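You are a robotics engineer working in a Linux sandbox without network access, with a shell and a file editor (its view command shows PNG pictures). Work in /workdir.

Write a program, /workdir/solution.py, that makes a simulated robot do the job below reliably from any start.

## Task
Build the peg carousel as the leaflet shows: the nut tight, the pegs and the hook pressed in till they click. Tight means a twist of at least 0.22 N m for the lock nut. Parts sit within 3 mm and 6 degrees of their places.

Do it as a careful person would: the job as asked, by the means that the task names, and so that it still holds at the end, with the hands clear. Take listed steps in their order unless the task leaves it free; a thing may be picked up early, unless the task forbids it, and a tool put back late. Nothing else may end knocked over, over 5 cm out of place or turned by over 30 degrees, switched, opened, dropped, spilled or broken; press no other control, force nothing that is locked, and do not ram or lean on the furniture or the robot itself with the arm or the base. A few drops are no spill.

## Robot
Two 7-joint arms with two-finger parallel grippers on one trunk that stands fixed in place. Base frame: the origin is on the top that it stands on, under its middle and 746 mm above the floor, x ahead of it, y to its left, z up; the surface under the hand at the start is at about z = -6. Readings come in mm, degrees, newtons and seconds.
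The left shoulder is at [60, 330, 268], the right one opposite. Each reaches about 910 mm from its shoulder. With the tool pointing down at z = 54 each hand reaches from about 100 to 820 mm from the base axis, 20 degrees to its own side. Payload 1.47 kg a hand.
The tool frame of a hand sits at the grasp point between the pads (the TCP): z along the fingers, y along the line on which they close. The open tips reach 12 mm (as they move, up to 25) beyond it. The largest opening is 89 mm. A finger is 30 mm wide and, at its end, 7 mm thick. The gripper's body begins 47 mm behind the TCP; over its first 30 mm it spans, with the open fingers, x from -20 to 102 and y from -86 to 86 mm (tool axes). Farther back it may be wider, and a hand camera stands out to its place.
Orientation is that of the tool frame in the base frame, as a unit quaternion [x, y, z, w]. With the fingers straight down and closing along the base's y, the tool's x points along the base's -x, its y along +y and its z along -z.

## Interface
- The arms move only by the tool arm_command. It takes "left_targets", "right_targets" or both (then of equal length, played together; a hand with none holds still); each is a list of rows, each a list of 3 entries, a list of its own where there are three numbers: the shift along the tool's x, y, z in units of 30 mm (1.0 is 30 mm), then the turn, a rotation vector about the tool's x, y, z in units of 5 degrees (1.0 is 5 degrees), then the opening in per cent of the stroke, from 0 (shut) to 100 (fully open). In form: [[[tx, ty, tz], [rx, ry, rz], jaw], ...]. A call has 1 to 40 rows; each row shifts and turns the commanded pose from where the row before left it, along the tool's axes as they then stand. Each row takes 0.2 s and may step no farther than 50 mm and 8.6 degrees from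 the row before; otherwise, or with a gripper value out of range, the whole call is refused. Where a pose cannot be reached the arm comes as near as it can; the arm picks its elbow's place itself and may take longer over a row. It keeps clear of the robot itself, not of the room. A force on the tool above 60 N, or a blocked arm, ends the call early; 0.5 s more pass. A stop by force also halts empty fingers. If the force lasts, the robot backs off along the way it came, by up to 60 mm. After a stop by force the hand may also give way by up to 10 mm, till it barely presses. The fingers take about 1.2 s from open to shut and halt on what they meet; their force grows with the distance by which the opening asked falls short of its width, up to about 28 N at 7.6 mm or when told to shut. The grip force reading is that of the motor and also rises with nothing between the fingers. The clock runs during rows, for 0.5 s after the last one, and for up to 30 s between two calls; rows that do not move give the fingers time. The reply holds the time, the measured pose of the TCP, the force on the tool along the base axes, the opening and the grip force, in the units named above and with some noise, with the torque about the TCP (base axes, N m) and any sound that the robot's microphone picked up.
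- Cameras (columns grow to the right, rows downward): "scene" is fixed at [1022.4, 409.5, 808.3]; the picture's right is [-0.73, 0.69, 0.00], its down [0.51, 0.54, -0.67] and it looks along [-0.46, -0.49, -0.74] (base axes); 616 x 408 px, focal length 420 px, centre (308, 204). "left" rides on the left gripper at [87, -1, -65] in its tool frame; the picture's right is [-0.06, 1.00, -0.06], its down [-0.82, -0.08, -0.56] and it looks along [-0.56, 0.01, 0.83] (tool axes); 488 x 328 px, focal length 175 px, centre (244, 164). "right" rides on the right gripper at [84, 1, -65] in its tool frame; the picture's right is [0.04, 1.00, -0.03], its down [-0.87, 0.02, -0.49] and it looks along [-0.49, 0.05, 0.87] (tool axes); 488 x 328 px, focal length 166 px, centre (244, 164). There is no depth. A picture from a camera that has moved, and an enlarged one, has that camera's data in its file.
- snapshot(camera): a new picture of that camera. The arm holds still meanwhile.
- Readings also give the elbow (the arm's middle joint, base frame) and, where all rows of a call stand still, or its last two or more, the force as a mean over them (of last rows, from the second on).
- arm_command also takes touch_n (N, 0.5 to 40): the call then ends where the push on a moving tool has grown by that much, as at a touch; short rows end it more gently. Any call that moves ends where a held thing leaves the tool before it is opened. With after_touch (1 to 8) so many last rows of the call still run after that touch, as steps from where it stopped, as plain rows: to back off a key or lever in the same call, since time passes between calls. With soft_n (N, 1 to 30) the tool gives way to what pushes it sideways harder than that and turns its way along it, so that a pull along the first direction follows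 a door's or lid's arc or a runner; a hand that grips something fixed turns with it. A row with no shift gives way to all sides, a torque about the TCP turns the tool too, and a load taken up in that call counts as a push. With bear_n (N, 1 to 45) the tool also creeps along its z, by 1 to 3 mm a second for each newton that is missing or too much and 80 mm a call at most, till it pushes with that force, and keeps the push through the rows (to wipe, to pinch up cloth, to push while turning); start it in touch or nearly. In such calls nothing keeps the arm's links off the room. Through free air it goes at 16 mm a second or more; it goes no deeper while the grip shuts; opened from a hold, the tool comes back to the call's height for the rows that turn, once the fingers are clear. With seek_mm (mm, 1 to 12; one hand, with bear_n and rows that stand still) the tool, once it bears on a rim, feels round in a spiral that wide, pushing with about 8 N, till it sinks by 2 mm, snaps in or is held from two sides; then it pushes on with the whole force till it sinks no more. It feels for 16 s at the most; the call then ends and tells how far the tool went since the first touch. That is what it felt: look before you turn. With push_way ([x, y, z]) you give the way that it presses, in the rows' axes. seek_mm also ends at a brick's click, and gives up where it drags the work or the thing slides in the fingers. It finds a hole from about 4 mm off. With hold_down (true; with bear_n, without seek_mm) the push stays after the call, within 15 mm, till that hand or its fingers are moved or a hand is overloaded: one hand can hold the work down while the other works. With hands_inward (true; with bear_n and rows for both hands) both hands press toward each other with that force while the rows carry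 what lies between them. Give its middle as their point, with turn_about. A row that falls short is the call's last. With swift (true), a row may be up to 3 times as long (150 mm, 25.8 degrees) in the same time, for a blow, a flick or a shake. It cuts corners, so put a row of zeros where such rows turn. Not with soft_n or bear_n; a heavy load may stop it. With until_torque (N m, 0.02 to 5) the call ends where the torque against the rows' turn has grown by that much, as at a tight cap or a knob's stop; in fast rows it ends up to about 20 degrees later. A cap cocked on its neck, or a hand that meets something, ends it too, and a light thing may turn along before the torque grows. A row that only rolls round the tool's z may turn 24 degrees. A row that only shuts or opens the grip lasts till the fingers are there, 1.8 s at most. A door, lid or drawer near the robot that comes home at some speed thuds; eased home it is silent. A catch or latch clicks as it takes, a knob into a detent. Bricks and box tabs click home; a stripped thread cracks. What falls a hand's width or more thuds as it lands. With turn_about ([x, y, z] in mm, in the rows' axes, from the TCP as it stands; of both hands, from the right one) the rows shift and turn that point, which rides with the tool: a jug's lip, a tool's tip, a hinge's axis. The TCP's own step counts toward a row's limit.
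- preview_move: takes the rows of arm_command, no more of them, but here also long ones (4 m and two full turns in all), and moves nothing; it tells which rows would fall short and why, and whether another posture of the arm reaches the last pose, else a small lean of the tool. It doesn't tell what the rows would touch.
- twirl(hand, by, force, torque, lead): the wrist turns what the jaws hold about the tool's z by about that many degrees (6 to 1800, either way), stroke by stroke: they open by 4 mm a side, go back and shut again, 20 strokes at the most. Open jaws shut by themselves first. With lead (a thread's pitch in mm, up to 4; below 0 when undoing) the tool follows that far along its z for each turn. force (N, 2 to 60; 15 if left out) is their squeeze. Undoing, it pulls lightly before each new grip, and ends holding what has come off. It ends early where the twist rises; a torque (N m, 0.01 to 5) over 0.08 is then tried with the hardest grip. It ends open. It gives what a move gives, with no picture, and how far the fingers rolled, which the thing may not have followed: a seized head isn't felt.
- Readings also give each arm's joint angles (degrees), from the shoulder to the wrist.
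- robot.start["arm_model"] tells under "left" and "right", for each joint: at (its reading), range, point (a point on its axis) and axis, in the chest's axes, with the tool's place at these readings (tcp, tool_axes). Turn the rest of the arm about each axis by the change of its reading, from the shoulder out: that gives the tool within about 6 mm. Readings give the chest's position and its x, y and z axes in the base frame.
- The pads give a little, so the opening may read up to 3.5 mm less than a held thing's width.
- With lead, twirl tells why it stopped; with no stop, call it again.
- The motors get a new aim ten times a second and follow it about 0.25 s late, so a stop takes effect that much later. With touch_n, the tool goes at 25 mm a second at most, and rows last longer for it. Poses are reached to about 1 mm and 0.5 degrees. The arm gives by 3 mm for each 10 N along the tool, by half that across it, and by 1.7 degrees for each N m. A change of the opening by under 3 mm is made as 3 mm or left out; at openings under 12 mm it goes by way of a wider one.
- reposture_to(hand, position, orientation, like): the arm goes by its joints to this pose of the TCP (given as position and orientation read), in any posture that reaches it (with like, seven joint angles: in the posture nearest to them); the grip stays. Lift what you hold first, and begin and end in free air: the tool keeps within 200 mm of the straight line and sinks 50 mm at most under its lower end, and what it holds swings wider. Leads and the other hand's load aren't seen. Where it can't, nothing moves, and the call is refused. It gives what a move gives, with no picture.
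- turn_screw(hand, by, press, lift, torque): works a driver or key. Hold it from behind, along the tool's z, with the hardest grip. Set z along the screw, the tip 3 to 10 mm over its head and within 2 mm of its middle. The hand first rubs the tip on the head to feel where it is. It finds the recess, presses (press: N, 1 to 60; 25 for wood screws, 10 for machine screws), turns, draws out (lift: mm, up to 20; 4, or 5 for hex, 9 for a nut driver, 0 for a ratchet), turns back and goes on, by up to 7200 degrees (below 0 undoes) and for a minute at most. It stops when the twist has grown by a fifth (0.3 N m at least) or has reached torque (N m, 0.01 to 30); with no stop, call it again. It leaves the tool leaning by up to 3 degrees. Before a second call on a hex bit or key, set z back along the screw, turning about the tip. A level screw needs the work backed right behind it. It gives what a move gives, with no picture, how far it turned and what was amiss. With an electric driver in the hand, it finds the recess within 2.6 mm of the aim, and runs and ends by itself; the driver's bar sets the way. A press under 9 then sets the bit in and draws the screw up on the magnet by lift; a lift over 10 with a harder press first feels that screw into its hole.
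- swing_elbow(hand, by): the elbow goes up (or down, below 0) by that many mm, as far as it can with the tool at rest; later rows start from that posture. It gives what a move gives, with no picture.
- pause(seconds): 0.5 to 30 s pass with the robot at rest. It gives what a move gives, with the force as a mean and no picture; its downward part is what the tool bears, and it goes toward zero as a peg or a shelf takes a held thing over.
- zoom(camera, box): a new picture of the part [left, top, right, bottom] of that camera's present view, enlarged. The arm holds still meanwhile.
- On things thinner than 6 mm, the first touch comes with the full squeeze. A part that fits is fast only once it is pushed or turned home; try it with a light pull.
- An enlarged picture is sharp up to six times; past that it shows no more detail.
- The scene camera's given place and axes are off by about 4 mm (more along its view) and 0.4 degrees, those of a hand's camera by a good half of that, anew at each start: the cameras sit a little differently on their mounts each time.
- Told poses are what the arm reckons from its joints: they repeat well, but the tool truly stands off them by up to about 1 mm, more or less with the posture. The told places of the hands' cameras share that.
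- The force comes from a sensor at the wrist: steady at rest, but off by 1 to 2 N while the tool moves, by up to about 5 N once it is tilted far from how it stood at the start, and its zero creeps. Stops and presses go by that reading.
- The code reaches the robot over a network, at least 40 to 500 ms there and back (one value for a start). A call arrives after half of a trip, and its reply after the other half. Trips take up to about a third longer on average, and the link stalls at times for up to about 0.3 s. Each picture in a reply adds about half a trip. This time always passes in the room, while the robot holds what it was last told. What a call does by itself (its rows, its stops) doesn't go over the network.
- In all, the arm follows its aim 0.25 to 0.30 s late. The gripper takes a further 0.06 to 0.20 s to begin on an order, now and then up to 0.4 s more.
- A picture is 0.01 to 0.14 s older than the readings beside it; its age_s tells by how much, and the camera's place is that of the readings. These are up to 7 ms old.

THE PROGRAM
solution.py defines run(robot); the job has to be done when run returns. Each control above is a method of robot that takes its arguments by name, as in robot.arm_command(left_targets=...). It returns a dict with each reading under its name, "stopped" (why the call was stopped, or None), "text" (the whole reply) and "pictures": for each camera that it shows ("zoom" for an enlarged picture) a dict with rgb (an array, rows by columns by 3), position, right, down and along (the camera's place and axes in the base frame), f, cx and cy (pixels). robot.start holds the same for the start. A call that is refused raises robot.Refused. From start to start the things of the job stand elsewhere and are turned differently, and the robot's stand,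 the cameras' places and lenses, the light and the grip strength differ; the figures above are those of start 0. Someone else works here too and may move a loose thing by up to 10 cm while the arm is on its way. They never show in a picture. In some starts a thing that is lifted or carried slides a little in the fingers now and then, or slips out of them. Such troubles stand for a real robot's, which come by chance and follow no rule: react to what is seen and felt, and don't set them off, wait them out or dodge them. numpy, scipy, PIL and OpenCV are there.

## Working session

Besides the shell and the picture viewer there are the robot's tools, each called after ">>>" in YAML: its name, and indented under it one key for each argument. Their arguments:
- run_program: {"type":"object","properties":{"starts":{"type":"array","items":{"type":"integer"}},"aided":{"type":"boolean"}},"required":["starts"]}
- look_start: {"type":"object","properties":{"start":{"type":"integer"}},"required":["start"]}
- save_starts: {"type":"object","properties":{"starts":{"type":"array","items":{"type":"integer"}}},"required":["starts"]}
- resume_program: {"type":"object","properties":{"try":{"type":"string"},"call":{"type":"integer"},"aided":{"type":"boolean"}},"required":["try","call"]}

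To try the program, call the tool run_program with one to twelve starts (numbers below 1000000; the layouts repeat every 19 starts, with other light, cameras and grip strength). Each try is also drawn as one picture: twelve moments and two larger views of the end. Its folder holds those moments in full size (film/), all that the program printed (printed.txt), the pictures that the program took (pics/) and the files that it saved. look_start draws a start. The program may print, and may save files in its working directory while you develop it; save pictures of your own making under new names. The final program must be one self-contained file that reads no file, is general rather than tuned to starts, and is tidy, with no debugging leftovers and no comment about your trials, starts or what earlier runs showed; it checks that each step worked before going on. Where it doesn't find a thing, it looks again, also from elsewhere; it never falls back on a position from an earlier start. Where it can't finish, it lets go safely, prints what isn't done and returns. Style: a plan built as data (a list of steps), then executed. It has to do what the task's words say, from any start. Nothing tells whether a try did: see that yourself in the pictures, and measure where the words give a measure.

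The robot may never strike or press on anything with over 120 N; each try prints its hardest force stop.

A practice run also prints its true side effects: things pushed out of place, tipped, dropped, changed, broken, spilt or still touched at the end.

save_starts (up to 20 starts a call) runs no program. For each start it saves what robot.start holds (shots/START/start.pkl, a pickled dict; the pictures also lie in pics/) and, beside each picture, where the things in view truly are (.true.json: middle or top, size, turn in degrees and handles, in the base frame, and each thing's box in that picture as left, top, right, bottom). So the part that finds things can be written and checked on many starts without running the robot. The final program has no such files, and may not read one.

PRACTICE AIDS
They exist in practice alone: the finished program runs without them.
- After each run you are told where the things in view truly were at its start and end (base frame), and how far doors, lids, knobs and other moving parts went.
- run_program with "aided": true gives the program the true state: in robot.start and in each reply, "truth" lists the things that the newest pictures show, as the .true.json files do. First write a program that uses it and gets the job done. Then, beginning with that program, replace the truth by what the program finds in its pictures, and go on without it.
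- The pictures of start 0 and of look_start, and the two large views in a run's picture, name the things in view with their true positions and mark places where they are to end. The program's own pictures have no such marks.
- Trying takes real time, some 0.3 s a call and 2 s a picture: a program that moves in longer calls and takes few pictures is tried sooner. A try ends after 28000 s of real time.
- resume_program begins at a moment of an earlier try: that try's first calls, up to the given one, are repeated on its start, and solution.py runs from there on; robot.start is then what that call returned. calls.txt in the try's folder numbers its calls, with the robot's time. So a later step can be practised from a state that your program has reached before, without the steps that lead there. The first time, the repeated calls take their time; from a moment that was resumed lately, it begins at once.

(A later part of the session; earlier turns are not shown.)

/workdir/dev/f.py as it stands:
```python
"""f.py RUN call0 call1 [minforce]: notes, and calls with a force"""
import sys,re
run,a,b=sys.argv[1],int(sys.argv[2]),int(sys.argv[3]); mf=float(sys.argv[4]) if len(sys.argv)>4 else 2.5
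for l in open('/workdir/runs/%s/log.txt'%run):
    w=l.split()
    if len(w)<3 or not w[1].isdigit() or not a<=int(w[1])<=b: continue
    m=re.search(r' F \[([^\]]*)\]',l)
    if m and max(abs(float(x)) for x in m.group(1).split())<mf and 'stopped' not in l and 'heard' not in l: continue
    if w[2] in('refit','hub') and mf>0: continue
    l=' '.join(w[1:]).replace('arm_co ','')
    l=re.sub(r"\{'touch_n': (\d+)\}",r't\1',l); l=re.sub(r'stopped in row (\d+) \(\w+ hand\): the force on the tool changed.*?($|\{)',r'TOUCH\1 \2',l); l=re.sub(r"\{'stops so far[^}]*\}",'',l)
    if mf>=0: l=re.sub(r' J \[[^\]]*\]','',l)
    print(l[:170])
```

```bash
cd /workdir && sed -n 263,284p runs/036_start25/log.txt | cut -c1-220; echo ......; sed -n 284,594p runs/036_start25/log.txt | grep -E "TROUBLE|take|rake|STEP|found|handover" | cut -c1-220; echo .....;  sed -n 1045,1247p runs/036_start25/log.txt | grep -E "TROUBLE|take|rake|STEP|found|handover|FAIL|Error|File" | cut -c1-220
```

```text
 609  224   ==== STEP 8 gap t 402.90
 609  224 GAP red peg [158.2 -22.2 -52.2]
 611  225       arm_co l 1  [479.3 -87.3 134.8] F [0.50 -0.40 0.60] Tz 0.01 w 88.70 J [44, 28, 0, 93, 0, 58, 0]  
 612  226       repost l 0  [547.0 54.4 146.6] F [0.70 -0.60 0.60] Tz 0.01 w 88.70 J [30, 20, 0, 105, 0, 52, 0]  
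 616  228       repost l 0  [547.9 4.20 146.9] F [1.00 -0.70 0.00] Tz 0.10 w 88.70 J [42, 22, 0, 106, -40, 48, -80]  
 617  229     refit red peg 0.97 265 [0.11 0.07 0.18 1.34 0.01 175.5] #48
 620  229   take red peg [158.2 -22.4 -52.0] left cost 2.80 w 66 82 tilt 6.07 2 1 truth [-1.66 0.68 -0.23]
 623  230       repost l 0  [559.7 23.4 100.3] F [0.70 -0.20 0.40] Tz 0.02 w 88.70 J [32, 27, 0, 102, -6, 45, -66]  
 624  231       arm_co l 1  [559.6 23.6 100.2] F [0.80 -0.30 0.50] Tz 0.02 w 81.90 J [32, 27, 0, 103, -6, 45, -67]  
 625  232     refit red peg 0.96 122 [-0.01 0.16 -0.26 -0.06 0.04 60.0] #49
 628  233       arm_co l 2 {'touch_n': 5} [566.4 25.8 30.9] F [0.90 -0.20 0.60] Tz 0.01 w 81.90 J [31, 35, 0, 103, -7, 37, -66]  
 633  234       arm_co l 1  [566.6 25.9 31.0] F [0.90 -0.20 0.90] Tz 0.01 w 66.00 J [31, 35, 0, 102, -7, 37, -66]  
 639  235       arm_co l 2 {'touch_n': 14} [566.8 26.3 101.5] F [0.90 0.40 0.40] Tz 0.01 w 66.00 J [30, 28, 1, 101, -7, 46, -67]  
 641  236       arm_co l 2  [567.1 26.3 154.1] F [1.40 -0.20 0.40] Tz 0.03 w 66.00 J [30, 24, 2, 98, -6, 53, -68]  
 644  237       repost l 0  [376.8 -228.1 154.8] F [1.10 -0.10 0.20] Tz 0.02 w 66.00 J [59, 43, 1, 64, -2, 76, -57]  
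 646  238       arm_co l 2  [378.9 -227.6 110.3] F [0.00 -0.30 0.40] Tz 0.01 w 66.00 J [59, 45, 2, 68, -2, 70, -57]  
 650  239       arm_co l 2 {'touch_n': 3} [376.5 -222.3 43.4] F [0.10 -0.30 0.80] Tz 0.03 w 66.00 J [59, 49, 2, 74, -3, 62, -56]  
 653  240       arm_co l 1 {'touch_n': 3} [375.9 -223.2 36.7] F [0.10 0.20 1.40] Tz 0.02 w 66.00 J [59, 49, 2, 74, -3, 61, -57] stopped in row 1 (left hand): the force on the tool changed by as much as was asked; the com
 658  241       arm_co l 1  [376.0 -223.2 36.7] F [0.70 0.10 0.80] Tz 0.02 w 81.90 J [59, 49, 2, 74, -3, 61, -57]  
 662  242       arm_co l 2 {'touch_n': 14} [378.2 -226.7 110.4] F [0.60 -0.10 0.50] Tz 0.01 w 81.90 J [58, 45, 3, 69, -3, 70, -56]  
 662  242 to [-130.7 100.2 -46.2]
 662  242   ==== STEP 9 set in the last arm t 444.50
......
 662  242   ==== STEP 9 set in the last arm t 444.50
 679  248   rake arm right False False [-367.2 65.1 37.7 -367.2 65.1 -42.3 -349.7 95.5 -42.3]
 726  269   found [6, 1, 6, 6, 1]
 726  269   TROUBLE set in the last arm: the arm had to be raked out first
 742  273   rake arm right False False [-357.0 64.5 37.7 -357.0 64.5 -42.3 -357.0 99.5 -42.3]
 789  296   found [6, 1, 6, 6, 1]
 789  296   TROUBLE set in the last arm: the arm had to be raked out first
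 801  300   take arm [-342.4 137.0 -60.7] left cost 6.59 w 10 26 tilt 15.16 2 1 truth [-0.87 -0.03 0.49]
 822  309   handover [160.0 0.00 130.0] [-0.09 -0.99 -0.10] [-0.09 0.99 -0.10] 1.55
 936  353   ==== STEP 10 free what lies under the rack t 667.30
 953  359   rake red peg left True False [180.5 -95.4 4.91 180.5 -95.4 -19.1 180.5 -150.4 -19.1]
 953  359   take arm [73.6 -0.47 -3.50] left cost 0.88 w 25 41 tilt 0.00 2 1 truth [-0.91 -1.35 -0.69]
1060  393   found [6, 1, 6, 6, 1]
1060  393   TROUBLE free what lies under the rack: the red peg had to be raked out first
1070  397   take arm [129.9 -101.9 -57.6] left cost 1.62 w 12 28 tilt 10.98 2 1 truth [-0.58 1.41 0.42]
1136  421   rake red peg left True False [159.3 -83.3 4.91 159.3 -83.3 -19.1 159.3 -118.3 -19.1]
1136  421   take arm [73.9 -2.51 -3.49] left cost 0.83 w 25 41 tilt 0.00 2 1 truth [-0.98 -0.17 -0.69]
1258  457   found [6, 1, 6, 6, 1]
1258  457   TROUBLE free what lies under the rack: the red peg had to be raked out first
1268  461   take arm [129.7 -100.8 -56.2] left cost 0.86 w 12 28 tilt 10.65 2 1 truth [-1.44 0.43 -0.97]
1327  486   ==== STEP 11 set the lock nut on t 947.10
.....
2358  767   ==== STEP 25 set in red peg 1 t 1506.60
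2374  773   take red peg [263.2 -41.6 -52.2] left cost 3.59 w 20 36 tilt 0.00 2 3 truth [-1.07 0.08 -0.94]
2403  781   TROUBLE set in red peg 1: the red peg has to be taken anew
2446  792   take red peg [-129.5 101.9 -51.9] right cost 1.21 w 8 24 tilt 9.71 2 1 truth [-0.93 0.01 -0.30]
2465  798   handover [160.0 -90.0 20.0] [-0.30 0.61 -0.73] [-0.30 -0.61 -0.73] 0.88
2480  804   TROUBLE set in red peg 1: the red peg has slid too far to be passed on
2484  805   TROUBLE set in red peg 1: there is no free spot for the red peg
2485  805   TROUBLE set in red peg 1: there is no free spot for the red peg
2486  805   TROUBLE set in red peg 1: there is no free spot for the red peg
2487  805   TROUBLE set in red peg 1: there is no free spot for the red peg
2488  805   TROUBLE set in red peg 1: there is no free spot for the red peg
2489  805   TROUBLE set in red peg 1: there is no free spot for the red peg
2490  805   TROUBLE set in red peg 1: there is no free spot for the red peg
2490  805   TROUBLE set in red peg 1: there is no free spot for the red peg
2491  805   TROUBLE set in red peg 1: there is no free spot for the red peg
2492  805   TROUBLE set in red peg 1: there is no free spot for the red peg
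2493  805   TROUBLE set in red peg 1: there is no free spot for the red peg
2494  805   TROUBLE set in red peg 1: there is no free spot for the red peg
2494  805   TROUBLE set in red peg 1: there is no free spot for the red peg
2495  805   TROUBLE set in red peg 1: there is no free spot for the red peg
2496  805   TROUBLE set in red peg 1: there is no free spot for the red peg
2497  805   TROUBLE set in red peg 1: there is no free spot for the red peg
2498  805   TROUBLE set in red peg 1: there is no free spot for the red peg
2498  805   TROUBLE set in red peg 1: there is no free spot for the red peg
2498  805 FAILED 25
2498  805   ==== STEP 26 set in red peg 2 t 1597.10
2553  817   found [6, 1, 6, 5, 1]
2578  825   found [6, 1, 6, 5, 1]
2612  835   found [6, 1, 6, 5, 1]
2661  855   found [6, 1, 6, 5, 1]
2717  877   found [6, 1, 6, 5, 1]
2738  882   take red peg [126.8 -101.8 -52.0] left cost 0.95 w 8 24 tilt 8.24 2 1 truth [-0.43 0.42 -1.23]
2759  891   handover [-160.0 0.00 70.0] [0.66 -0.16 -0.73] [-0.28 0.62 -0.73] 0.88
2830  916   ==== STEP 27 set in red peg 3 t 1831.20
```

```bash
cd /workdir && grep -E "TROUBLE|take|rake|STEP|found|handover|FAIL|Error" runs/036_start30/log.txt | cut -c1-220 | sed -n '/STEP 25/,/STEP 30/p'
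```

```text
2317  904   ==== STEP 25 set in red peg 1 t 1506.70
2329  910   take red peg [290.7 -69.9 -52.4] left cost 2.06 w 20 36 tilt 9.83 2 3 truth [-35.1 13.7 30.6]
2347  917   TROUBLE set in red peg 1: the red peg has to be taken anew
2387  930   take red peg [-130.6 99.5 -52.1] left cost 1.08 w 8 16 tilt 9.93 2 1 truth [59.4 81.3 38.4]
2410  940   handover [160.0 -90.0 70.0] [-0.34 -0.82 -0.46] [0.12 0.18 -0.98] 0.88
2467  969   ==== STEP 26 set in red peg 2 t 1624.70
2471  969   take red peg [199.9 -33.6 -21.0] right cost 1.95 w 20 36 tilt 0.00 2 1 truth [-45.4 10.0 -0.75]
2525  990   ==== STEP 27 set in red peg 3 t 1661.40
2526  990   take red peg [296.1 -33.7 -21.0] left cost 1.91 w 20 36 tilt 0.00 2 1 truth [-0.96 0.32 -0.75]
2572 1011   ==== STEP 28 set in red peg 4 t 1694.20
2575 1011   take red peg [296.4 104.3 -21.0] right cost 3.75 w 20 36 tilt 15.00 2 1 truth [-0.58 -0.93 -0.76]
2603 1022   TROUBLE set in red peg 4: the right arm has no free way
2604 1022   TROUBLE set in red peg 4: there is no free spot for the red peg
2606 1022   TROUBLE set in red peg 4: there is no free spot for the red peg
2607 1022   TROUBLE set in red peg 4: there is no free spot for the red peg
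2608 1022   TROUBLE set in red peg 4: there is no free spot for the red peg
2609 1022   TROUBLE set in red peg 4: there is no free spot for the red peg
2610 1022   TROUBLE set in red peg 4: there is no free spot for the red peg
2611 1022   TROUBLE set in red peg 4: there is no free spot for the red peg
2613 1022   TROUBLE set in red peg 4: there is no free spot for the red peg
2614 1022   TROUBLE set in red peg 4: there is no free spot for the red peg
2615 1022   TROUBLE set in red peg 4: there is no free spot for the red peg
2616 1022   TROUBLE set in red peg 4: there is no free spot for the red peg
2617 1022   TROUBLE set in red peg 4: there is no free spot for the red peg
2619 1022   TROUBLE set in red peg 4: there is no free spot for the red peg
2620 1022   TROUBLE set in red peg 4: there is no free spot for the red peg
2621 1022   TROUBLE set in red peg 4: there is no free spot for the red peg
2622 1022   TROUBLE set in red peg 4: there is no free spot for the red peg
2623 1022   TROUBLE set in red peg 4: there is no free spot for the red peg
2625 1022   TROUBLE set in red peg 4: there is no free spot for the red peg
2626 1022   TROUBLE set in red peg 4: there is no free spot for the red peg
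2626 1022 FAILED 28
2626 1022   ==== STEP 29 set in red peg 5 t 1716.30
2694 1035   found [6, 1, 6, 5, 1]
2715 1043   found [6, 1, 6, 5, 1]
2744 1053   found [6, 1, 6, 5, 1]
2782 1073   found [6, 1, 6, 5, 1]
2834 1095   found [6, 1, 6, 6, 1]
2855 1099   take red peg [-245.9 -49.6 -52.1] right cost 1.01 w 8 24 tilt 7.78 2 1 truth [-0.15 1.07 -1.60]
2875 1105   handover [-160.0 0.00 70.0] [-0.24 0.61 -0.76] [-0.24 -0.61 -0.76] 0.88
2938 1132   ==== STEP 30 set in red peg 6 t 1912.90
```

```bash
cd /workdir && cat src/f_hand.py src/j_run.py; cat dev/lib.py | head -80
```

```text
# ---------------------------------------------------------------- one hand

class Link:
    """The robot, its latest readings and the number of clicks heard so far."""

    def __init__(self, robot):
        self.robot, self.readings, self.clicks = robot, robot.start, 0

    def call(self, name, **arguments):
        try:
            reply = getattr(self.robot, name)(**arguments)
        except self.robot.Refused as reason:
            raise Trouble(f"{name} was refused: {reason}") from None
        if "left_position" in reply:
            self.readings = reply
        self.clicks += any(sound in str(reply.get("heard")) for sound in ("snap", "click"))
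        return reply


class Hand:
    """One arm with its gripper and camera.

    load is the part held, with its pose in the tool's frame; exit lists the poses that lead back to free air.
    aim is the pose that it last set out for; shunned lists the aims that ended in a trouble.
    """

    def __init__(self, link, side):
        self.link, self.side, self.sign = link, side, 1 if side == "left" else -1
        self.chain = Chain(link.readings, side)
        self.shoulder = self.chain.points[0]
        self.first = link.readings["pictures"][side]
        self.mount = inv(self.chain.tool) @ camera_pose(self.first)
        self.arm_error, self.camera_error = np.eye(4), np.eye(4)
        self.white, self.wood = np.full(3, 230.0), None
        self.jaw, self.load, self.exit, self.walls = 100.0, None, [], NOTHING
        self.aim, self.shunned = self.pose, []

    def reading(self, name):
        return np.array(self.link.readings[f"{self.side}_{name}"], float)

    @property
    def pose(self):
        return self.arm_error @ read_pose(self.link.readings, self.side)

    @property
    def width(self):
        return int(round(float(self.reading("gripper_width"))))

    @property
    def joints(self):
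        return np.radians(self.reading("joint angles"))

    @property
    def shape(self):
        return self.shape_at(self.pose, self.joints)

    @property
    def plumb(self):
        """The way to push for a force straight down: under load the arm gives way outward."""
        inward = (self.shoulder - self.pose[:3, 3]) * (1, 1, 0)
        return 0.27 * inward / norm(inward) - (0, 0, 0.96)

    def shape_at(self, tool, joints):
        limbs = (disc(45, 40).at(pose(point)) for point in self.limbs(joints[None])[0])
        return union(union(PALM, fingers(self.width)).at(tool), *limbs)

    def limbs(self, Q):
        """The middles of the balls that fill the arm, for each posture."""
        _, points, axes = self.chain.forward(Q)
        joint, along, far, across, out = LIMBS.T
        return points[:, joint] + self.sign * (out[:, None] * axes[:, across] - far[:, None] * axes[:, along])

    def arm_room(self, obstacles, Q):
        """How near the arm comes to the obstacles. The shoulder's ball cannot dodge them and counts less."""
        limbs = self.limbs(Q)
        gaps = obstacles.distance(limbs, LIMB + 30) - LIMB
        gaps[:, 0] = 9 + gaps[:, 0] / 5
        return np.minimum(gaps, 2 + (self.walls.distance(limbs, LIMB + 60) - LIMB) / 6).min(1)

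    def postures(self, tools, obstacles):
        """A posture for each tool pose, and the room that it leaves round the arm (none where it is out of reach)."""
        tools = np.reshape(tools, (-1, 4, 4))
        best, gaps, tight = np.zeros((len(tools), 7)), np.full(len(tools), -np.inf), np.arange(len(tools))
        for swivel in (0, 0.5, -0.5, 0.9):
            Q, reached = self.chain.solve(tools[tight], swivel)
            found = np.where(reached, self.arm_room(obstacles, Q), -np.inf)
            better = found > gaps[tight] + 1.5
            best[tight[better]], gaps[tight[better]] = Q[better], found[better]
            tight = np.flatnonzero((gaps < 7) & (gaps > -50))
        from_base = norm(tools[:, :2] @ (0, 0, -100, 1) - self.shoulder[:2], axis=1)
        return best, np.minimum(gaps, (from_base - 160) / 5)

    def effort(self, tools, obstacles):
        """A cost of tool poses, for stretched joints and the way there; infinite where the arm cannot be."""
        Q, gaps = self.postures(tools, obstacles)
        base, shoulder, _, elbow, _, wrist, roll = np.degrees(np.abs(Q)).T
        stretch = [base - 75, shoulder - 62, 45 - elbow, elbow - 150, 1.5 * (25 - wrist), 0.6 * (roll - 135)]
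        cost = np.maximum(stretch, 0).sum(0) / 15 + 3 * nearness(gaps, 8) + 0.25 * np.abs(Q - self.joints).max(1)
        for aim in self.shunned:
            cost += 3 * (norm((np.reshape(tools, (-1, 4, 4)) - aim) * (200, 200, 200, 1), axis=(1, 2)) < 110)
        return np.where(gaps > 2, cost, np.inf)

    def checked(self, reply, may_stop=False):
        """Whether the call was stopped; a lost part or a stop that was not asked for is a trouble."""
        if self.load and self.width < 3:
            lost, self.load = self.load, None
            raise Trouble(f"the {lost.kind.name} slipped out of the fingers")
        if reply["stopped"] and not may_stop:
            raise Trouble(f"the {self.side} arm was stopped: {reply['stopped']}")
        return bool(reply["stopped"])

    def play(self, steps, **options):
        """Runs steps (shift and turn in the tool's axes)."""
        rows = [[(step[:3] / 30).tolist(), (step[3:] / 5).tolist(), self.jaw] for step in np.array(steps, float)]
        return self.checked(self.link.call("arm_command", **{self.side + "_targets": rows}, **options), bool(options))

    def move(self, goal, **options):
        """Goes straight to a pose; tells whether a touch ended the move."""
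        way = untwist(inv(self.pose) @ goal)
        count = int(max(norm(way[:3]) / 40, norm(way[3:]) / 8)) + 1
        return self.play([np.r_[way[:3] @ twist(way * k / count)[:3, :3], way[3:]] / count for k in range(count)],
                         **options)

    def settle(self, goal, within, **options):
        """Goes to a pose and corrects what the arm lags behind."""
        for count in range(4):
            way = untwist(inv(self.pose) @ goal)
            if max(norm(way[:3]), norm(way[3:])) < within:
                break
            if count > 1 and norm(way[:3]) > 12:
                raise Trouble(f"the {self.side} arm falls short")
            if self.move(goal if norm(way) > 3 else self.pose @ twist(0.7 * way), **options):
                return True
        return False

    def roll(self, angle, pace, **options):
        """Turns about the tool's z, by at most so many degrees a row."""
        count = int(np.ceil(abs(angle) / pace))
        return count > 0 and self.play([(0, 0, 0, 0, 0, angle / count)] * count, **options)

    def wrench(self, torque, zero):
        """Turns on in small steps till this twist (N m) lasts for two of them; returns the greatest twist that did."""
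        felt = [0, 0]
        while len(felt) < 30 and min(felt[-2:]) < torque:
            self.roll(1.5, 1.5)
            felt.append(abs(self.reading("torque")[2] - zero))
        note(1, 'wrench', np.array(felt))
        return max(map(min, felt, felt[1:]))

    def enter(self, way):
        """Feels along a way from free air to a grip."""
        self.settle(way[0], 1.5)
        for here, goal in zip(way, way[1:]):
            self.exit.insert(0, here)
            self.settle(goal, 0.6, touch_n=5)
            if norm(self.pose[:3, 3] - goal[:3, 3]) > 3:
                raise Trouble(f"the {self.side} hand met something on its way")

    def rest_on(self, tool, force):
        """Comes down and shuts the fingers till their tips touch a part; with a force, they then hold it down."""
        self.enter([self.pose, shift(z=2) @ tool])
        self.open(0)
        self.move(shift(z=-4) @ tool, touch_n=3)
        if force:
            self.play(np.zeros((3, 6)), bear_n=force, hold_down=True, push_way=(self.plumb @ tool[:3, :3]).tolist())

    def leave(self):
        """Goes back to free air."""
        while self.exit:
            goal = self.exit.pop(0)
            sideways = norm((goal - self.pose)[:2, 3]) > 10
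            if self.settle(goal, 4, touch_n=7 if sideways else 14) and self.load:
                raise Trouble(f"the {self.load.kind.name} is caught")

    def jump(self, goal, joints, splits=2):
        """Swings to a posture by the joints, in two halves if the robot does not take it as one."""
        half = (self.joints + joints) / 2
        between, told = self.chain.forward(half[None])[0][0], inv(self.arm_error) @ goal
        try:
            reply = self.link.call("reposture_to", hand=self.side, position=told[:3, 3].tolist(),
                                   orientation=Rotation.from_matrix(told[:3, :3]).as_quat().tolist(),
                                   like=np.degrees(joints).tolist())
        except Trouble:
            note(1, 'split', np.degrees(self.joints), np.degrees(joints), self.pose[:3, 3], between[:3, 3], goal[:3, 3])
            if not splits:
                raise
            self.jump(between, half, splits - 1)
            self.jump(goal, joints, splits - 1)
        else:
            self.checked(reply)

    def open(self, width):
        self.load = None
        if abs(self.jaw * STROKE / 100 - width) > 1:
            self.jaw = float(min(100, 100 * width / STROKE))
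            self.play([np.zeros(6)])

    def grasp(self, part, pinch):
        """Shuts the fingers on a part, and checks by their opening that they hold it as meant."""
        self.open(0)
        if not -3.5 <= self.width - pinch.width <= (7 if pinch.is_round and pinch.width < 10 else 2.5):
            found = self.width
            self.open(max(found, pinch.width) + 10)
            raise Trouble(f"the fingers shut to {found} mm on the {part.kind.name}, not {pinch.width} mm")
        self.load = Part(part.kind, squared(inv(self.pose) @ part.T, pinch), pinch)

    def facing(self, point, distance, azimuth, polar, spin=0.0, gaze=20.0):
        """The tool pose whose camera sees a point from that direction, gaze degrees off the tool's z."""
        sight = pose(point) @ turn(z=azimuth) @ turn(y=polar) @ shift(z=distance) @ turn(x=180)
        return sight @ turn(z=spin) @ turn(y=gaze) @ pose(-self.mount[:3, 3])

    def view(self, tool):
        """The camera's whole view at a tool pose, with the fingers in it."""
        return Photo(self.first["rgb"], self.first["f"], (self.first["cx"], self.first["cy"]),
                     tool @ self.mount @ self.camera_error, screens=union(PALM[:1], fingers(self.width)).at(tool))

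    def photograph(self, points, tiles=1, margin=15):
        """An enlarged picture that holds the points, put together from tiles by tiles pictures."""
        view = self.view(self.pose)
        pixels, border = view.project(points), margin * view.scale(points)[:, None]
        pixels = np.clip(np.r_[pixels - border, pixels + border], 0, view.size)
        zoom = min(6.0, tiles * (view.size / (np.ptp(pixels, axis=0) + 1e-6)).min())
        tile = view.size / max(zoom, tiles + 0.02)
        corner = np.clip((pixels.min(0) + pixels.max(0) - tiles * tile) / 2, 0, view.size - tiles * tile - 1e-6)
        f, centre = view.f * view.size[0] / tile[0], (view.centre + 0.5 - corner) * view.size / tile
        pieces = []
        for row, column in product(range(tiles), repeat=2):
            low = corner + tile * (column, row)
            picture = self.link.call("zoom", camera=self.side, box=np.r_[low, low + tile].tolist())["pictures"]["zoom"]
            k = f / picture["f"]
            offset = centre - 0.5 - view.size * (column, row) - k * (np.array([picture["cx"], picture["cy"]]) - 0.5)
            pieces.append(cv2.warpAffine(picture["rgb"], np.c_[k * np.eye(2), offset], view.size.tolist(),
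                                         borderMode=cv2.BORDER_REPLICATE))
        rgb = np.vstack([np.hstack(pieces[k:k + tiles]) for k in range(0, len(pieces), tiles)])
        return Photo(rgb, f, centre, self.arm_error @ camera_pose(picture) @ self.camera_error,
                     self.white, self.wood, view.screens)


# ---------------------------------------------------------------- the plan

Step = namedtuple("Step", "name action arguments", defaults=[()])
SPOKES = (3, 4, 2, 5, 1, 0)
ATTEMPTS = 20


def each_spoke(name, action, kind):
    return [Step(f"{name} {kind.name} {count}", action, (kind, spoke)) for count, spoke in enumerate(SPOKES, 1)]


PLAN = [
    Step("find the hub", Cell.find_hub),
    Step("measure the hub", Cell.calibrate),
    Step("find the parts", Cell.survey, HALVES),
    *each_spoke("set in", Cell.place, ARM)[:-1],
    Step("clear the gap beside the rack", Cell.clear_gap),
    Step("set in the last arm", Cell.place, LAST_ARM),
    Step("free what lies under the rack", Cell.uncover),
    Step("set the lock nut on", Cell.place, (NUT,)),
    Step("tighten the lock nut", Cell.tighten),
    *each_spoke("set in", Cell.place, YELLOW),
    *each_spoke("press in", Cell.press, YELLOW),
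    *each_spoke("set in", Cell.place, RED),
    *each_spoke("press in", Cell.press, RED),
    Step("set the hook on", Cell.place, (HOOK,)),
    Step("press the hook in", Cell.press, (HOOK,)),
    *(Step(f"straighten arm {count}", Cell.straighten, (spoke,)) for count, spoke in enumerate(SPOKES, 1)),
    Step("take the hands away", Cell.stand_clear),
]


def attempt(cell, step):
    """Tries a step till it works; tells whether it did. A measurement with too little in view counts as a trouble."""
    for hand in cell.hands:
        hand.shunned.clear()
    for count in range(ATTEMPTS):
        try:
            if count or step is PLAN[-1]:
                cell.recover()
            step.action(cell, *step.arguments)
            return True
        except (Trouble, ValueError, LookupError, cv2.error) as trouble:
            note(1, '' if isinstance(trouble, Trouble) else 'EXC ' + traceback.format_exc())
            print(f"{step.name}: {trouble}")
    return False


def run(robot):
    cell = Cell(robot)
    for index, step in enumerate(PLAN):
        if not attempt(cell, step):
            if cell.scene:
                attempt(cell, PLAN[-1])
            print("Not done:", ", ".join(step.name for step in PLAN[index:]))
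            return
    print("The carousel is built.")
import glob,pickle,sys,time,os,traceback
for _f in sorted(glob.glob('/workdir/src/*.py')): exec(compile(open(_f).read(),_f,'exec'))
from PIL import Image
VERBOSE=0
def note(level,*a):
    if level<=VERBOSE: print(*[np.round(x,2) if isinstance(x,(float,np.floating,np.ndarray)) else x for x in a])
np.set_printoptions(suppress=True,linewidth=170,precision=2)
DATA={int(f.split('start')[1].split('/')[0]):f for f in sorted(glob.glob('/workdir/runs/01[234]_*/data.pkl'))}
def save(ims,f,cols,scale=1):
    w=max(i.shape[1] for i in ims);h=max(i.shape[0] for i in ims)
    M=np.zeros((h*((len(ims)+cols-1)//cols),w*cols,3),np.uint8)
    for i,m in enumerate(ims): M[h*(i//cols):h*(i//cols)+m.shape[0],w*(i%cols):w*(i%cols)+m.shape[1]]=m
    if scale!=1: M=cv2.resize(M,None,fx=scale,fy=scale,interpolation=cv2.INTER_AREA if scale<1 else cv2.INTER_CUBIC)
    Image.fromarray(M).save('/workdir/tmp/'+f)
def draw(im,ph,shape,col=(0,255,0),k=1):
    for c in ph.project(shape.corners): cv2.polylines(im,[np.int32(cv2.convexHull(np.float32((c+.5)*k-.5))*8)],True,col,1,cv2.LINE_AA,3)
    return im
def stitch(tiles,fix=np.eye(4),base=np.zeros(3),**kw):
    p=tiles[0]; t=[q['rgb'] for q in tiles]
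    rgb=np.vstack([np.hstack(t[:2]),np.hstack(t[2:])]) if len(t)==4 else t[0]
    return Photo(rgb,p['f'],(p['cx'],p['cy']),pose(base)@camera_pose(p)@fix,**kw)
def load(st):
    d=pickle.load(open(DATA[st],'rb')); x,W=pickle.load(open('/workdir/tmp/cal.pkl','rb'))[st]
    B=pose(x[:3])@turn(z=x[3]); P={'left':[],'right':[],'cal':[]}
    for o in d['out']:
        if o[0] in('survey','cal'):
            h=int(o[1]=='right'); scr=union(JIG.at(B),union(PALM[:3],fingers(STROKE)).at(o[2]))
            P[o[1] if o[0]=='survey' else 'cal'].append(stitch(o[3],twist(x[4+6*h:10+6*h]),x[16+3*h:19+3*h],white=W[h],screens=scr))
        if o[0]=='scene': P['scene']=stitch(o[3])
    for h in('left','right'):
        def seen(pts):
            pts=apply(B,pts); return np.concatenate([sample(ph.rgb,[ph.project(pts)])[0][ph.sees(pts)] for ph in P[h]])
        m=np.median(seen([(x,y,MAT_TOP) for x in range(-300,301,10) for y in range(-120,121,20)]),0)
        for q in P[h]: q.white=np.float32(q.white[1]*m/m[1]*[1.045,1,0.95])
        w=np.percentile(tint(np.log(seen([(x,y,TABLE_TOP) for x in range(-380,381,10) for y in (-175,-155)])/q.white+.05),'yellow'),70)
        for q in P[h]: q.wood=w
    return B,P,d
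def ortho(ph,T,x0,x1,y0,y1,s,grid=0,img=None):
    X,Y=np.meshgrid(np.arange(x0,x1,1/s),np.arange(y1,y0,-1/s))
    im=sample(ph.rgb if img is None else img,ph.project(apply(T,np.stack([X,Y,0*X],-1)))); ov=im.copy()
    if grid:
        for v in range(int(np.ceil(x0/grid))*grid,int(x1),grid): u=int(round((v-x0)*s)); cv2.line(ov,(u,0),(u,len(X)),(0,255,0),1); cv2.putText(im,str(v),(u+1,12),0,.35,(255,0,255),1)
        for v in range(int(np.ceil(y0/grid))*grid,int(y1),grid): u=int(round((y1-v)*s)); cv2.line(ov,(0,u),(X.shape[1],u),(0,255,0),1); cv2.putText(im,str(v),(1,u-2),0,.35,(255,0,255),1)
    return cv2.addWeighted(im,.75,ov,.25,0)
def closeup(ph,kind,T,size=110,px=380,score=False):
    c=apply(T,kind.middle); k=px/size/ph.scale(c); u=ph.project(c); M=np.array([[k,0,px/2-k*u[0]],[0,k,px/2-k*u[1]]])
    im=cv2.warpAffine(np.uint8(np.dstack([ph.score(kind.colour)*255]*3)) if score else ph.rgb,M,(px,px),flags=cv2.INTER_CUBIC)
    pts,n=silhouette(kind.shape,1.7,T,ph)
    if len(pts):
        off,dep=find_edges(ph.layers(kind.colour),ph.project(pts),n,1.5*ph.scale(c))
        for p,o,e in zip(ph.project(pts)*k+M[:,2],off/ph.scale(c),dep): cv2.circle(im,np.int32(p*8),6,(0,255,0) if e>.25 and abs(o)<1.2 else (255,0,255),-1,cv2.LINE_AA,3)
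    return im
_t=open('/workdir/dev/tail.py').read(); import io,zlib; _G=globals()
exec(_t[_t.index('class _P'):_t.index('def note')])
def note(level,*a,**k):
    if level<=VERBOSE: print(*[np.round(x,2) if isinstance(x,(float,np.floating,np.ndarray)) else x for x in a])
def records(f):
    with open(f,'rb') as h:
        while True:
            try: yield pickle.load(h)
            except EOFError: return
def state(run,step):
    rec=[x for x in records('/workdir/runs/%s/states.bin'%run) if x[0]==step][-1]
    link=Link.__new__(Link); c,link.readings=_loads(rec[2],link); link.clicks=0; return c
def kept(run,n): return _loads(next(islice(records('/workdir/runs/%s/keeps.bin'%run),n,None))[1])
def put(c,h,T):
    Q,ok=h.chain.solve(T); assert ok[0]
    c.link.readings.update({h.side+'_position':T[:3,3],h.side+'_orientation':Rotation.from_matrix(T[:3,:3]).as_quat(),h.side+'_joint angles':np.degrees(Q[0])})
def failed(name):
    link=Link.__new__(Link); c,link.readings=_loads(open('/workdir/tmp/fail%s.bin'%name,'rb').read(),link); link.clicks=0; return c
def latest(st,step=3):
    rs=[r for r in sorted(glob.glob('/workdir/runs/*_start*/states.bin')) if int(r.split('_start')[1].split('/')[0])%19==st and any(x[0]==step for x in records(r))]
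    return rs[-1].split('/')[-2] if rs else None
def refurnish(c,run): c.scene.furniture=[Shape(*x) for x in pickle.load(open('/workdir/tmp/fur%d.pkl'%(int(run.split('start')[1])%19),'rb'))]
_kept=kept
@lru_cache(None)
def woods(run):
    W={}
    for k in (0,1):
        _,photos,sc=_kept(run,k)
```

```bash
cd /workdir && python dev/f.py 036_start25 773 806 | cut -c1-230; echo; python dev/f.py 036_start30 1010 1024 | cut -c1-230
```

```text
773 take red peg [263.2 -41.6 -52.2] left cost 3.59 w 20 36 tilt 0.00 2 3 truth [-1.07 0.08 -0.94]
781 TROUBLE set in red peg 1: the red peg has to be taken anew
792 take red peg [-129.5 101.9 -51.9] right cost 1.21 w 8 24 tilt 9.71 2 1 truth [-0.93 0.01 -0.30]
798 handover [160.0 -90.0 20.0] [-0.30 0.61 -0.73] [-0.30 -0.61 -0.73] 0.88
804 TROUBLE set in red peg 1: the red peg has slid too far to be passed on
805 TROUBLE set in red peg 1: there is no free spot for the red peg
805 TROUBLE set in red peg 1: there is no free spot for the red peg
805 TROUBLE set in red peg 1: there is no free spot for the red peg
805 TROUBLE set in red peg 1: there is no free spot for the red peg
805 TROUBLE set in red peg 1: there is no free spot for the red peg
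805 TROUBLE set in red peg 1: there is no free spot for the red peg
805 TROUBLE set in red peg 1: there is no free spot for the red peg
805 TROUBLE set in red peg 1: there is no free spot for the red peg
805 TROUBLE set in red peg 1: there is no free spot for the red peg
805 TROUBLE set in red peg 1: there is no free spot for the red peg
805 TROUBLE set in red peg 1: there is no free spot for the red peg
805 TROUBLE set in red peg 1: there is no free spot for the red peg
805 TROUBLE set in red peg 1: there is no free spot for the red peg
805 TROUBLE set in red peg 1: there is no free spot for the red peg
805 TROUBLE set in red peg 1: there is no free spot for the red peg
805 TROUBLE set in red peg 1: there is no free spot for the red peg
805 TROUBLE set in red peg 1: there is no free spot for the red peg
805 TROUBLE set in red peg 1: there is no free spot for the red peg
805 FAILED 25
805 ==== STEP 26 set in red peg 2 t 1597.10

1011 ==== STEP 28 set in red peg 4 t 1694.20
1011 take red peg [296.4 104.3 -21.0] right cost 3.75 w 20 36 tilt 15.00 2 1 truth [-0.58 -0.93 -0.76]
1022 TROUBLE set in red peg 4: the right arm has no free way
1022 TROUBLE set in red peg 4: there is no free spot for the red peg
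1022 TROUBLE set in red peg 4: there is no free spot for the red peg
1022 TROUBLE set in red peg 4: there is no free spot for the red peg
1022 TROUBLE set in red peg 4: there is no free spot for the red peg
1022 TROUBLE set in red peg 4: there is no free spot for the red peg
1022 TROUBLE set in red peg 4: there is no free spot for the red peg
1022 TROUBLE set in red peg 4: there is no free spot for the red peg
1022 TROUBLE set in red peg 4: there is no free spot for the red peg
1022 TROUBLE set in red peg 4: there is no free spot for the red peg
1022 TROUBLE set in red peg 4: there is no free spot for the red peg
1022 TROUBLE set in red peg 4: there is no free spot for the red peg
1022 TROUBLE set in red peg 4: there is no free spot for the red peg
1022 TROUBLE set in red peg 4: there is no free spot for the red peg
1022 TROUBLE set in red peg 4: there is no free spot for the red peg
1022 TROUBLE set in red peg 4: there is no free spot for the red peg
1022 TROUBLE set in red peg 4: there is no free spot for the red peg
1022 TROUBLE set in red peg 4: there is no free spot for the red peg
1022 TROUBLE set in red peg 4: there is no free spot for the red peg
1022 TROUBLE set in red peg 4: there is no free spot for the red peg
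1022 FAILED 28
1022 ==== STEP 29 set in red peg 5 t 1716.30
```

```bash
cd /workdir && sed -n 1045,1105p runs/036_start25/log.txt | cut -c1-200; echo; grep -n "STEP 28" runs/036_start30/log.txt; sed -n '/STEP 28/,/STEP 29/p' runs/036_start30/log.txt | head -24 | cut -c1-200;  sed -n '/STEP 29/,$p' runs/036_start30/log.txt | head -12 | cut -c1-200; diff tmp/src_034/h_plan.py src/h_plan.py | grep -n -A12 -B12 "path = line(shift(z=4)"
```

```text
2358  767   ==== STEP 25 set in red peg 1 t 1506.60
2363  768       repost r 0  [568.7 -414.7 328.7] F [0.20 0.40 0.00] Tz 0.02 w 0.00 J [-25, 24, 0, 72, 30, 105, 56]  
2365  769       arm_co l 1  [566.0 182.3 323.1] F [0.10 1.60 0.60] Tz 0.02 w 88.70 J [1, 12, 0, 92, 37, 85, 71]  
2367  770       repost l 0  [625.5 128.0 152.8] F [0.60 1.10 1.20] Tz 0.06 w 88.70 J [16, 44, 1, 63, 4, 87, 17]  
2371  772       repost l 0  [628.5 83.5 147.5] F [1.10 0.00 1.40] Tz 0.10 w 88.70 J [34, 49, -2, 58, -24, 89, -53]  
2372  773     refit red peg 0.99 181 [-0.18 0.18 0.23 0.23 0.21 179.8] #285
2374  773   take red peg [263.2 -41.6 -52.2] left cost 3.59 w 20 36 tilt 0.00 2 3 truth [-1.07 0.08 -0.94]
2378  774       repost l 0  [647.9 108.4 106.2] F [1.20 0.60 1.40] Tz 0.01 w 88.70 J [20, 37, 0, 84, 0, 58, -8]  
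2380  775       arm_co l 1  [647.9 108.0 106.4] F [1.20 0.60 1.30] Tz 0.02 w 36.00 J [20, 37, 0, 84, 0, 58, -8]  
2380  776     refit red peg 0.99 116 [0.11 0.00 0.29 -0.36 -0.69 89.9] #286
2384  777       arm_co l 2 {'touch_n': 5} [648.3 107.8 36.3] F [0.90 0.60 1.50] Tz 0.02 w 36.00 J [20, 43, 0, 86, 0, 50, -9]  
2388  778       arm_co l 1  [648.5 108.0 36.2] F [0.90 0.80 1.70] Tz 0.02 w 19.00 J [20, 43, 0, 86, 0, 50, -9]  
2391  779       arm_co l 1 {'touch_n': 14} [648.3 107.8 40.5] F [1.10 0.70 1.30] Tz 0.02 w 19.00 J [20, 43, 0, 86, 0, 50, -9]  
2398  780       arm_co l 2 {'touch_n': 7} [685.1 42.3 39.3] F [0.50 0.70 1.20] Tz 0.02 w 19.00 J [24, 57, 0, 60, 0, 62, -5]  
2403  781       arm_co l 2 {'touch_n': 14} [685.4 42.1 107.3] F [1.10 0.70 1.20] Tz 0.01 w 19.00 J [24, 52, 0, 58, 0, 68, -5]  
2403  781   
2403  781   TROUBLE set in red peg 1: the red peg has to be taken anew
2407  782       repost l 0  [679.7 12.6 107.6] F [0.80 1.30 1.10] Tz 0.01 w 19.00 J [23, 63, 0, 39, 9, 81, 54]  
2412  783       arm_co l 2 {'touch_n': 3} [672.3 4.80 42.0] F [0.60 0.70 1.40] Tz 0.02 w 19.00 J [24, 63, 0, 49, 9, 70, 53]  
2414  784       arm_co l 1 {'touch_n': 3} [673.1 6.00 33.6] F [1.20 1.60 2.10] Tz 0.02 w 19.00 J [24, 64, 0, 49, 9, 70, 53]  
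2420  785       arm_co l 1  [672.4 6.10 33.2] F [1.00 1.00 1.50] Tz 0.01 w 36.00 J [24, 64, 0, 49, 9, 70, 52]  
2429  786       arm_co l 2 {'touch_n': 14} [679.8 13.4 107.3] F [0.40 1.20 1.20] Tz 0.03 w 36.00 J [23, 63, 1, 39, 9, 81, 53]  
2434  787       repost l 0  [565.6 182.4 322.7] F [0.50 1.20 0.40] Tz -0.02 w 36.00 J [0, 11, 0, 92, 37, 85, 71]  
2436  788       arm_co r 1  [569.1 -413.9 329.1] F [0.20 0.80 0.60] Tz 0.01 w 88.70 J [-25, 24, 1, 72, 30, 105, 56]  
2439  789       repost r 0  [361.5 -183.2 155.6] F [0.50 0.60 0.50] Tz -0.03 w 88.70 J [27, -20, 0, 150, -2, 50, 88]  
2443  791       repost r 0  [386.9 -184.5 157.9] F [0.60 0.60 0.60] Tz -0.08 w 88.70 J [39, -1, 0, 131, -25, 72, -39]  
2444  792     refit red peg 0.99 255 [2.47 0.42 -1.86 -14.2 -0.11 174.7] #287
2446  792   take red peg [-129.5 101.9 -51.9] right cost 1.21 w 8 24 tilt 9.71 2 1 truth [-0.93 0.01 -0.30]
2449  793       repost r 0  [381.9 -219.3 105.5] F [0.10 0.60 0.30] Tz -0.01 w 88.70 J [17, -8, -1, 147, 9, 48, 39]  
2451  794       arm_co r 1  [381.7 -219.2 105.4] F [0.60 0.90 0.60] Tz 0.00 w 24.10 J [17, -8, -1, 147, 9, 48, 39]  
2452  795     refit red peg 0.99 130 [0.05 0.23 0.28 -0.02 0.00 0.00] #288
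2455  796       arm_co r 2 {'touch_n': 5} [372.0 -213.5 37.1] F [0.70 0.80 0.40] Tz 0.00 w 24.10 J [18, 1, 0, 151, 12, 34, 36]  
2459  797       arm_co r 1  [372.1 -213.7 37.3] F [0.50 1.00 0.70] Tz 0.00 w 8.20 J [18, 1, 0, 151, 12, 34, 37]  
2464  798       arm_co r 2 {'touch_n': 14} [372.3 -213.9 106.4] F [0.60 0.80 0.30] Tz 0.00 w 8.20 J [17, -9, 0, 148, 9, 48, 40]  
2465  798   handover [160.0 -90.0 20.0] [-0.30 0.61 -0.73] [-0.30 -0.61 -0.73] 0.88
2468  799       arm_co r 2  [372.0 -213.1 156.3] F [0.70 0.80 0.70] Tz 0.00 w 8.20 J [16, -15, 0, 144, 8, 57, 41]  
2473  800       repost r 0  [635.5 14.9 155.2] F [0.50 0.70 0.40] Tz 0.07 w 8.20 J [13, 50, 6, 62, 38, 77, -75]  
2475  801       arm_co r 2  [635.6 15.7 85.4] F [0.20 0.60 0.10] Tz 0.04 w 8.20 J [13, 55, 7, 64, 38, 71, -80]  
2478  802       repost l 0  [661.5 97.6 147.7] F [-0.20 1.80 0.50] Tz 0.10 w 36.00 J [4, 51, 4, 60, 37, 85, 131]  
2480  804     refit red peg 0.84 210 [0.92 -0.34 -1.11 0.08 -4.85 0.06] #289
2480  804   
2480  804   TROUBLE set in red peg 1: the red peg has slid too far to be passed on
2484  805       repost l 0  [564.9 182.0 323.1] F [0.20 1.70 0.60] Tz 0.02 w 36.00 J [-1, 11, 2, 93, 36, 85, 72]  
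2484  805   
2484  805   TROUBLE set in red peg 1: there is no free spot for the red peg
2485  805   
2485  805   TROUBLE set in red peg 1: there is no free spot for the red peg
2486  805   
2486  805   TROUBLE set in red peg 1: there is no free spot for the red peg
2487  805   
2487  805   TROUBLE set in red peg 1: there is no free spot for the red peg
2488  805   
2488  805   TROUBLE set in red peg 1: there is no free spot for the red peg
2489  805   
2489  805   TROUBLE set in red peg 1: there is no free spot for the red peg
2490  805   
2490  805   TROUBLE set in red peg 1: there is no free spot for the red peg
2490  805   
2490  805   TROUBLE set in red peg 1: there is no free spot for the red peg
2491  805   
2491  805   TROUBLE set in red peg 1: there is no free spot for the red peg

1322:2572 1011   ==== STEP 28 set in red peg 4 t 1694.20
2572 1011   ==== STEP 28 set in red peg 4 t 1694.20
2575 1011   take red peg [296.4 104.3 -21.0] right cost 3.75 w 20 36 tilt 15.00 2 1 truth [-0.58 -0.93 -0.76]
2580 1012       repost l 0  [569.3 141.2 335.9] F [0.60 -0.20 0.20] Tz -0.09 w 28.50 J [4, 12, 0, 90, 37, 84, 76]  
2583 1013       repost r 0  [401.1 82.2 222.6] F [0.30 -1.70 0.40] Tz 0.06 w 27.90 J [46, 6, 8, 113, -16, 52, 61]  
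2584 1014       arm_co r 3  [462.1 154.6 170.2] F [0.30 -1.50 0.00] Tz 0.05 w 27.90 J [47, 27, 7, 93, -19, 51, 62]  
2584 1015       arm_co r 1  [461.6 154.1 169.5] F [-0.10 -1.60 0.00] Tz 0.05 w 36.00 J [47, 27, 7, 93, -19, 51, 62]  
2585 1016     refit red peg 1.00 71 [-0.44 0.48 -0.00 -0.00 -0.00 90.0] #348
2588 1017       arm_co r 2 {'touch_n': 5} [480.2 154.9 103.1] F [0.00 -1.40 0.00] Tz 0.04 w 36.00 J [47, 34, 5, 93, -20, 44, 63]  
2588 1018       arm_co r 1 {'touch_n': 5} [478.5 155.2 103.2] F [0.10 -1.00 0.40] Tz 0.03 w 36.00 J [47, 34, 5, 93, -20, 44, 63]  
2589 1019       arm_co r 1 {'touch_n': 5} [478.5 155.2 103.3] F [0.10 -1.30 0.40] Tz 0.04 w 36.00 J [47, 34, 5, 93, -20, 44, 63]  
2590 1020       arm_co r 1 {'touch_n': 5} [479.8 155.0 102.4] F [0.20 -1.20 -0.10] Tz 0.03 w 36.00 J [47, 34, 5, 93, -21, 44, 63]  
2593 1021       arm_co r 1  [479.8 155.0 102.4] F [0.20 -1.00 0.00] Tz 0.03 w 19.50 J [47, 34, 5, 93, -21, 44, 63]  
2598 1022       arm_co r 2 {'touch_n': 14} [478.7 154.7 173.0] F [-0.10 -1.40 -0.10] Tz 0.04 w 19.50 J [47, 29, 6, 90, -18, 52, 60]  
2603 1022   
2603 1022   TROUBLE set in red peg 4: the right arm has no free way
2604 1022   
2604 1022   TROUBLE set in red peg 4: there is no free spot for the red peg
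2606 1022   
2606 1022   TROUBLE set in red peg 4: there is no free spot for the red peg
2607 1022   
2607 1022   TROUBLE set in red peg 4: there is no free spot for the red peg
2608 1022   
2608 1022   TROUBLE set in red peg 4: there is no free spot for the red peg
2609 1022   
2626 1022   ==== STEP 29 set in red peg 5 t 1716.30
2667 1023       arm_co r 2 {'touch_n': 5} [481.6 96.3 188.0] F [0.00 -1.40 0.10] Tz 0.04 w 19.50 J [42, 19, 6, 101, -17, 49, 56]  
2670 1024       repost r 0  [512.3 -461.2 336.8] F [0.50 -1.20 -0.30] Tz 0.05 w 19.20 J [-13, 12, -22, 88, 35, 102, 54]  
2672 1026     refit red peg 0.00 142 [-0.00 0.00 0.00 0.00 0.00 -0.00] #349
2674 1027       arm_co l 1  [569.5 140.9 335.5] F [0.80 0.00 0.70] Tz -0.10 w 88.80 J [4, 12, 0, 90, 37, 84, 76]  
2677 1028       repost l 0  [410.9 -100.0 203.5] F [-0.70 -1.20 1.00] Tz 0.08 w 88.80 J [50, 4, 1, 125, -21, 28, 39]  
2681 1030       repost l 0  [485.2 -141.7 233.7] F [0.50 -0.30 0.20] Tz 0.00 w 88.80 J [47, 32, 1, 72, -1, 74, 18]  
2685 1032       repost l 0  [506.7 -22.2 188.8] F [0.40 -0.40 0.40] Tz -0.07 w 88.80 J [28, 11, -1, 118, 61, 44, 73]  
2690 1034       repost l 0  [395.7 -209.1 197.0] F [-0.20 -1.50 1.00] Tz 0.09 w 88.80 J [71, 40, -3, 68, -30, 80, 42]  
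2691 1035   survey ((-140, 140), (-140, 140)) #350
2694 1035   found [6, 1, 6, 5, 1]
2700 1036       repost l 0  [670.7 78.6 137.0] F [1.10 -0.10 -0.20] Tz -0.01 w 88.80 J [21, 57, 0, 43, 3, 88, 20]  
```

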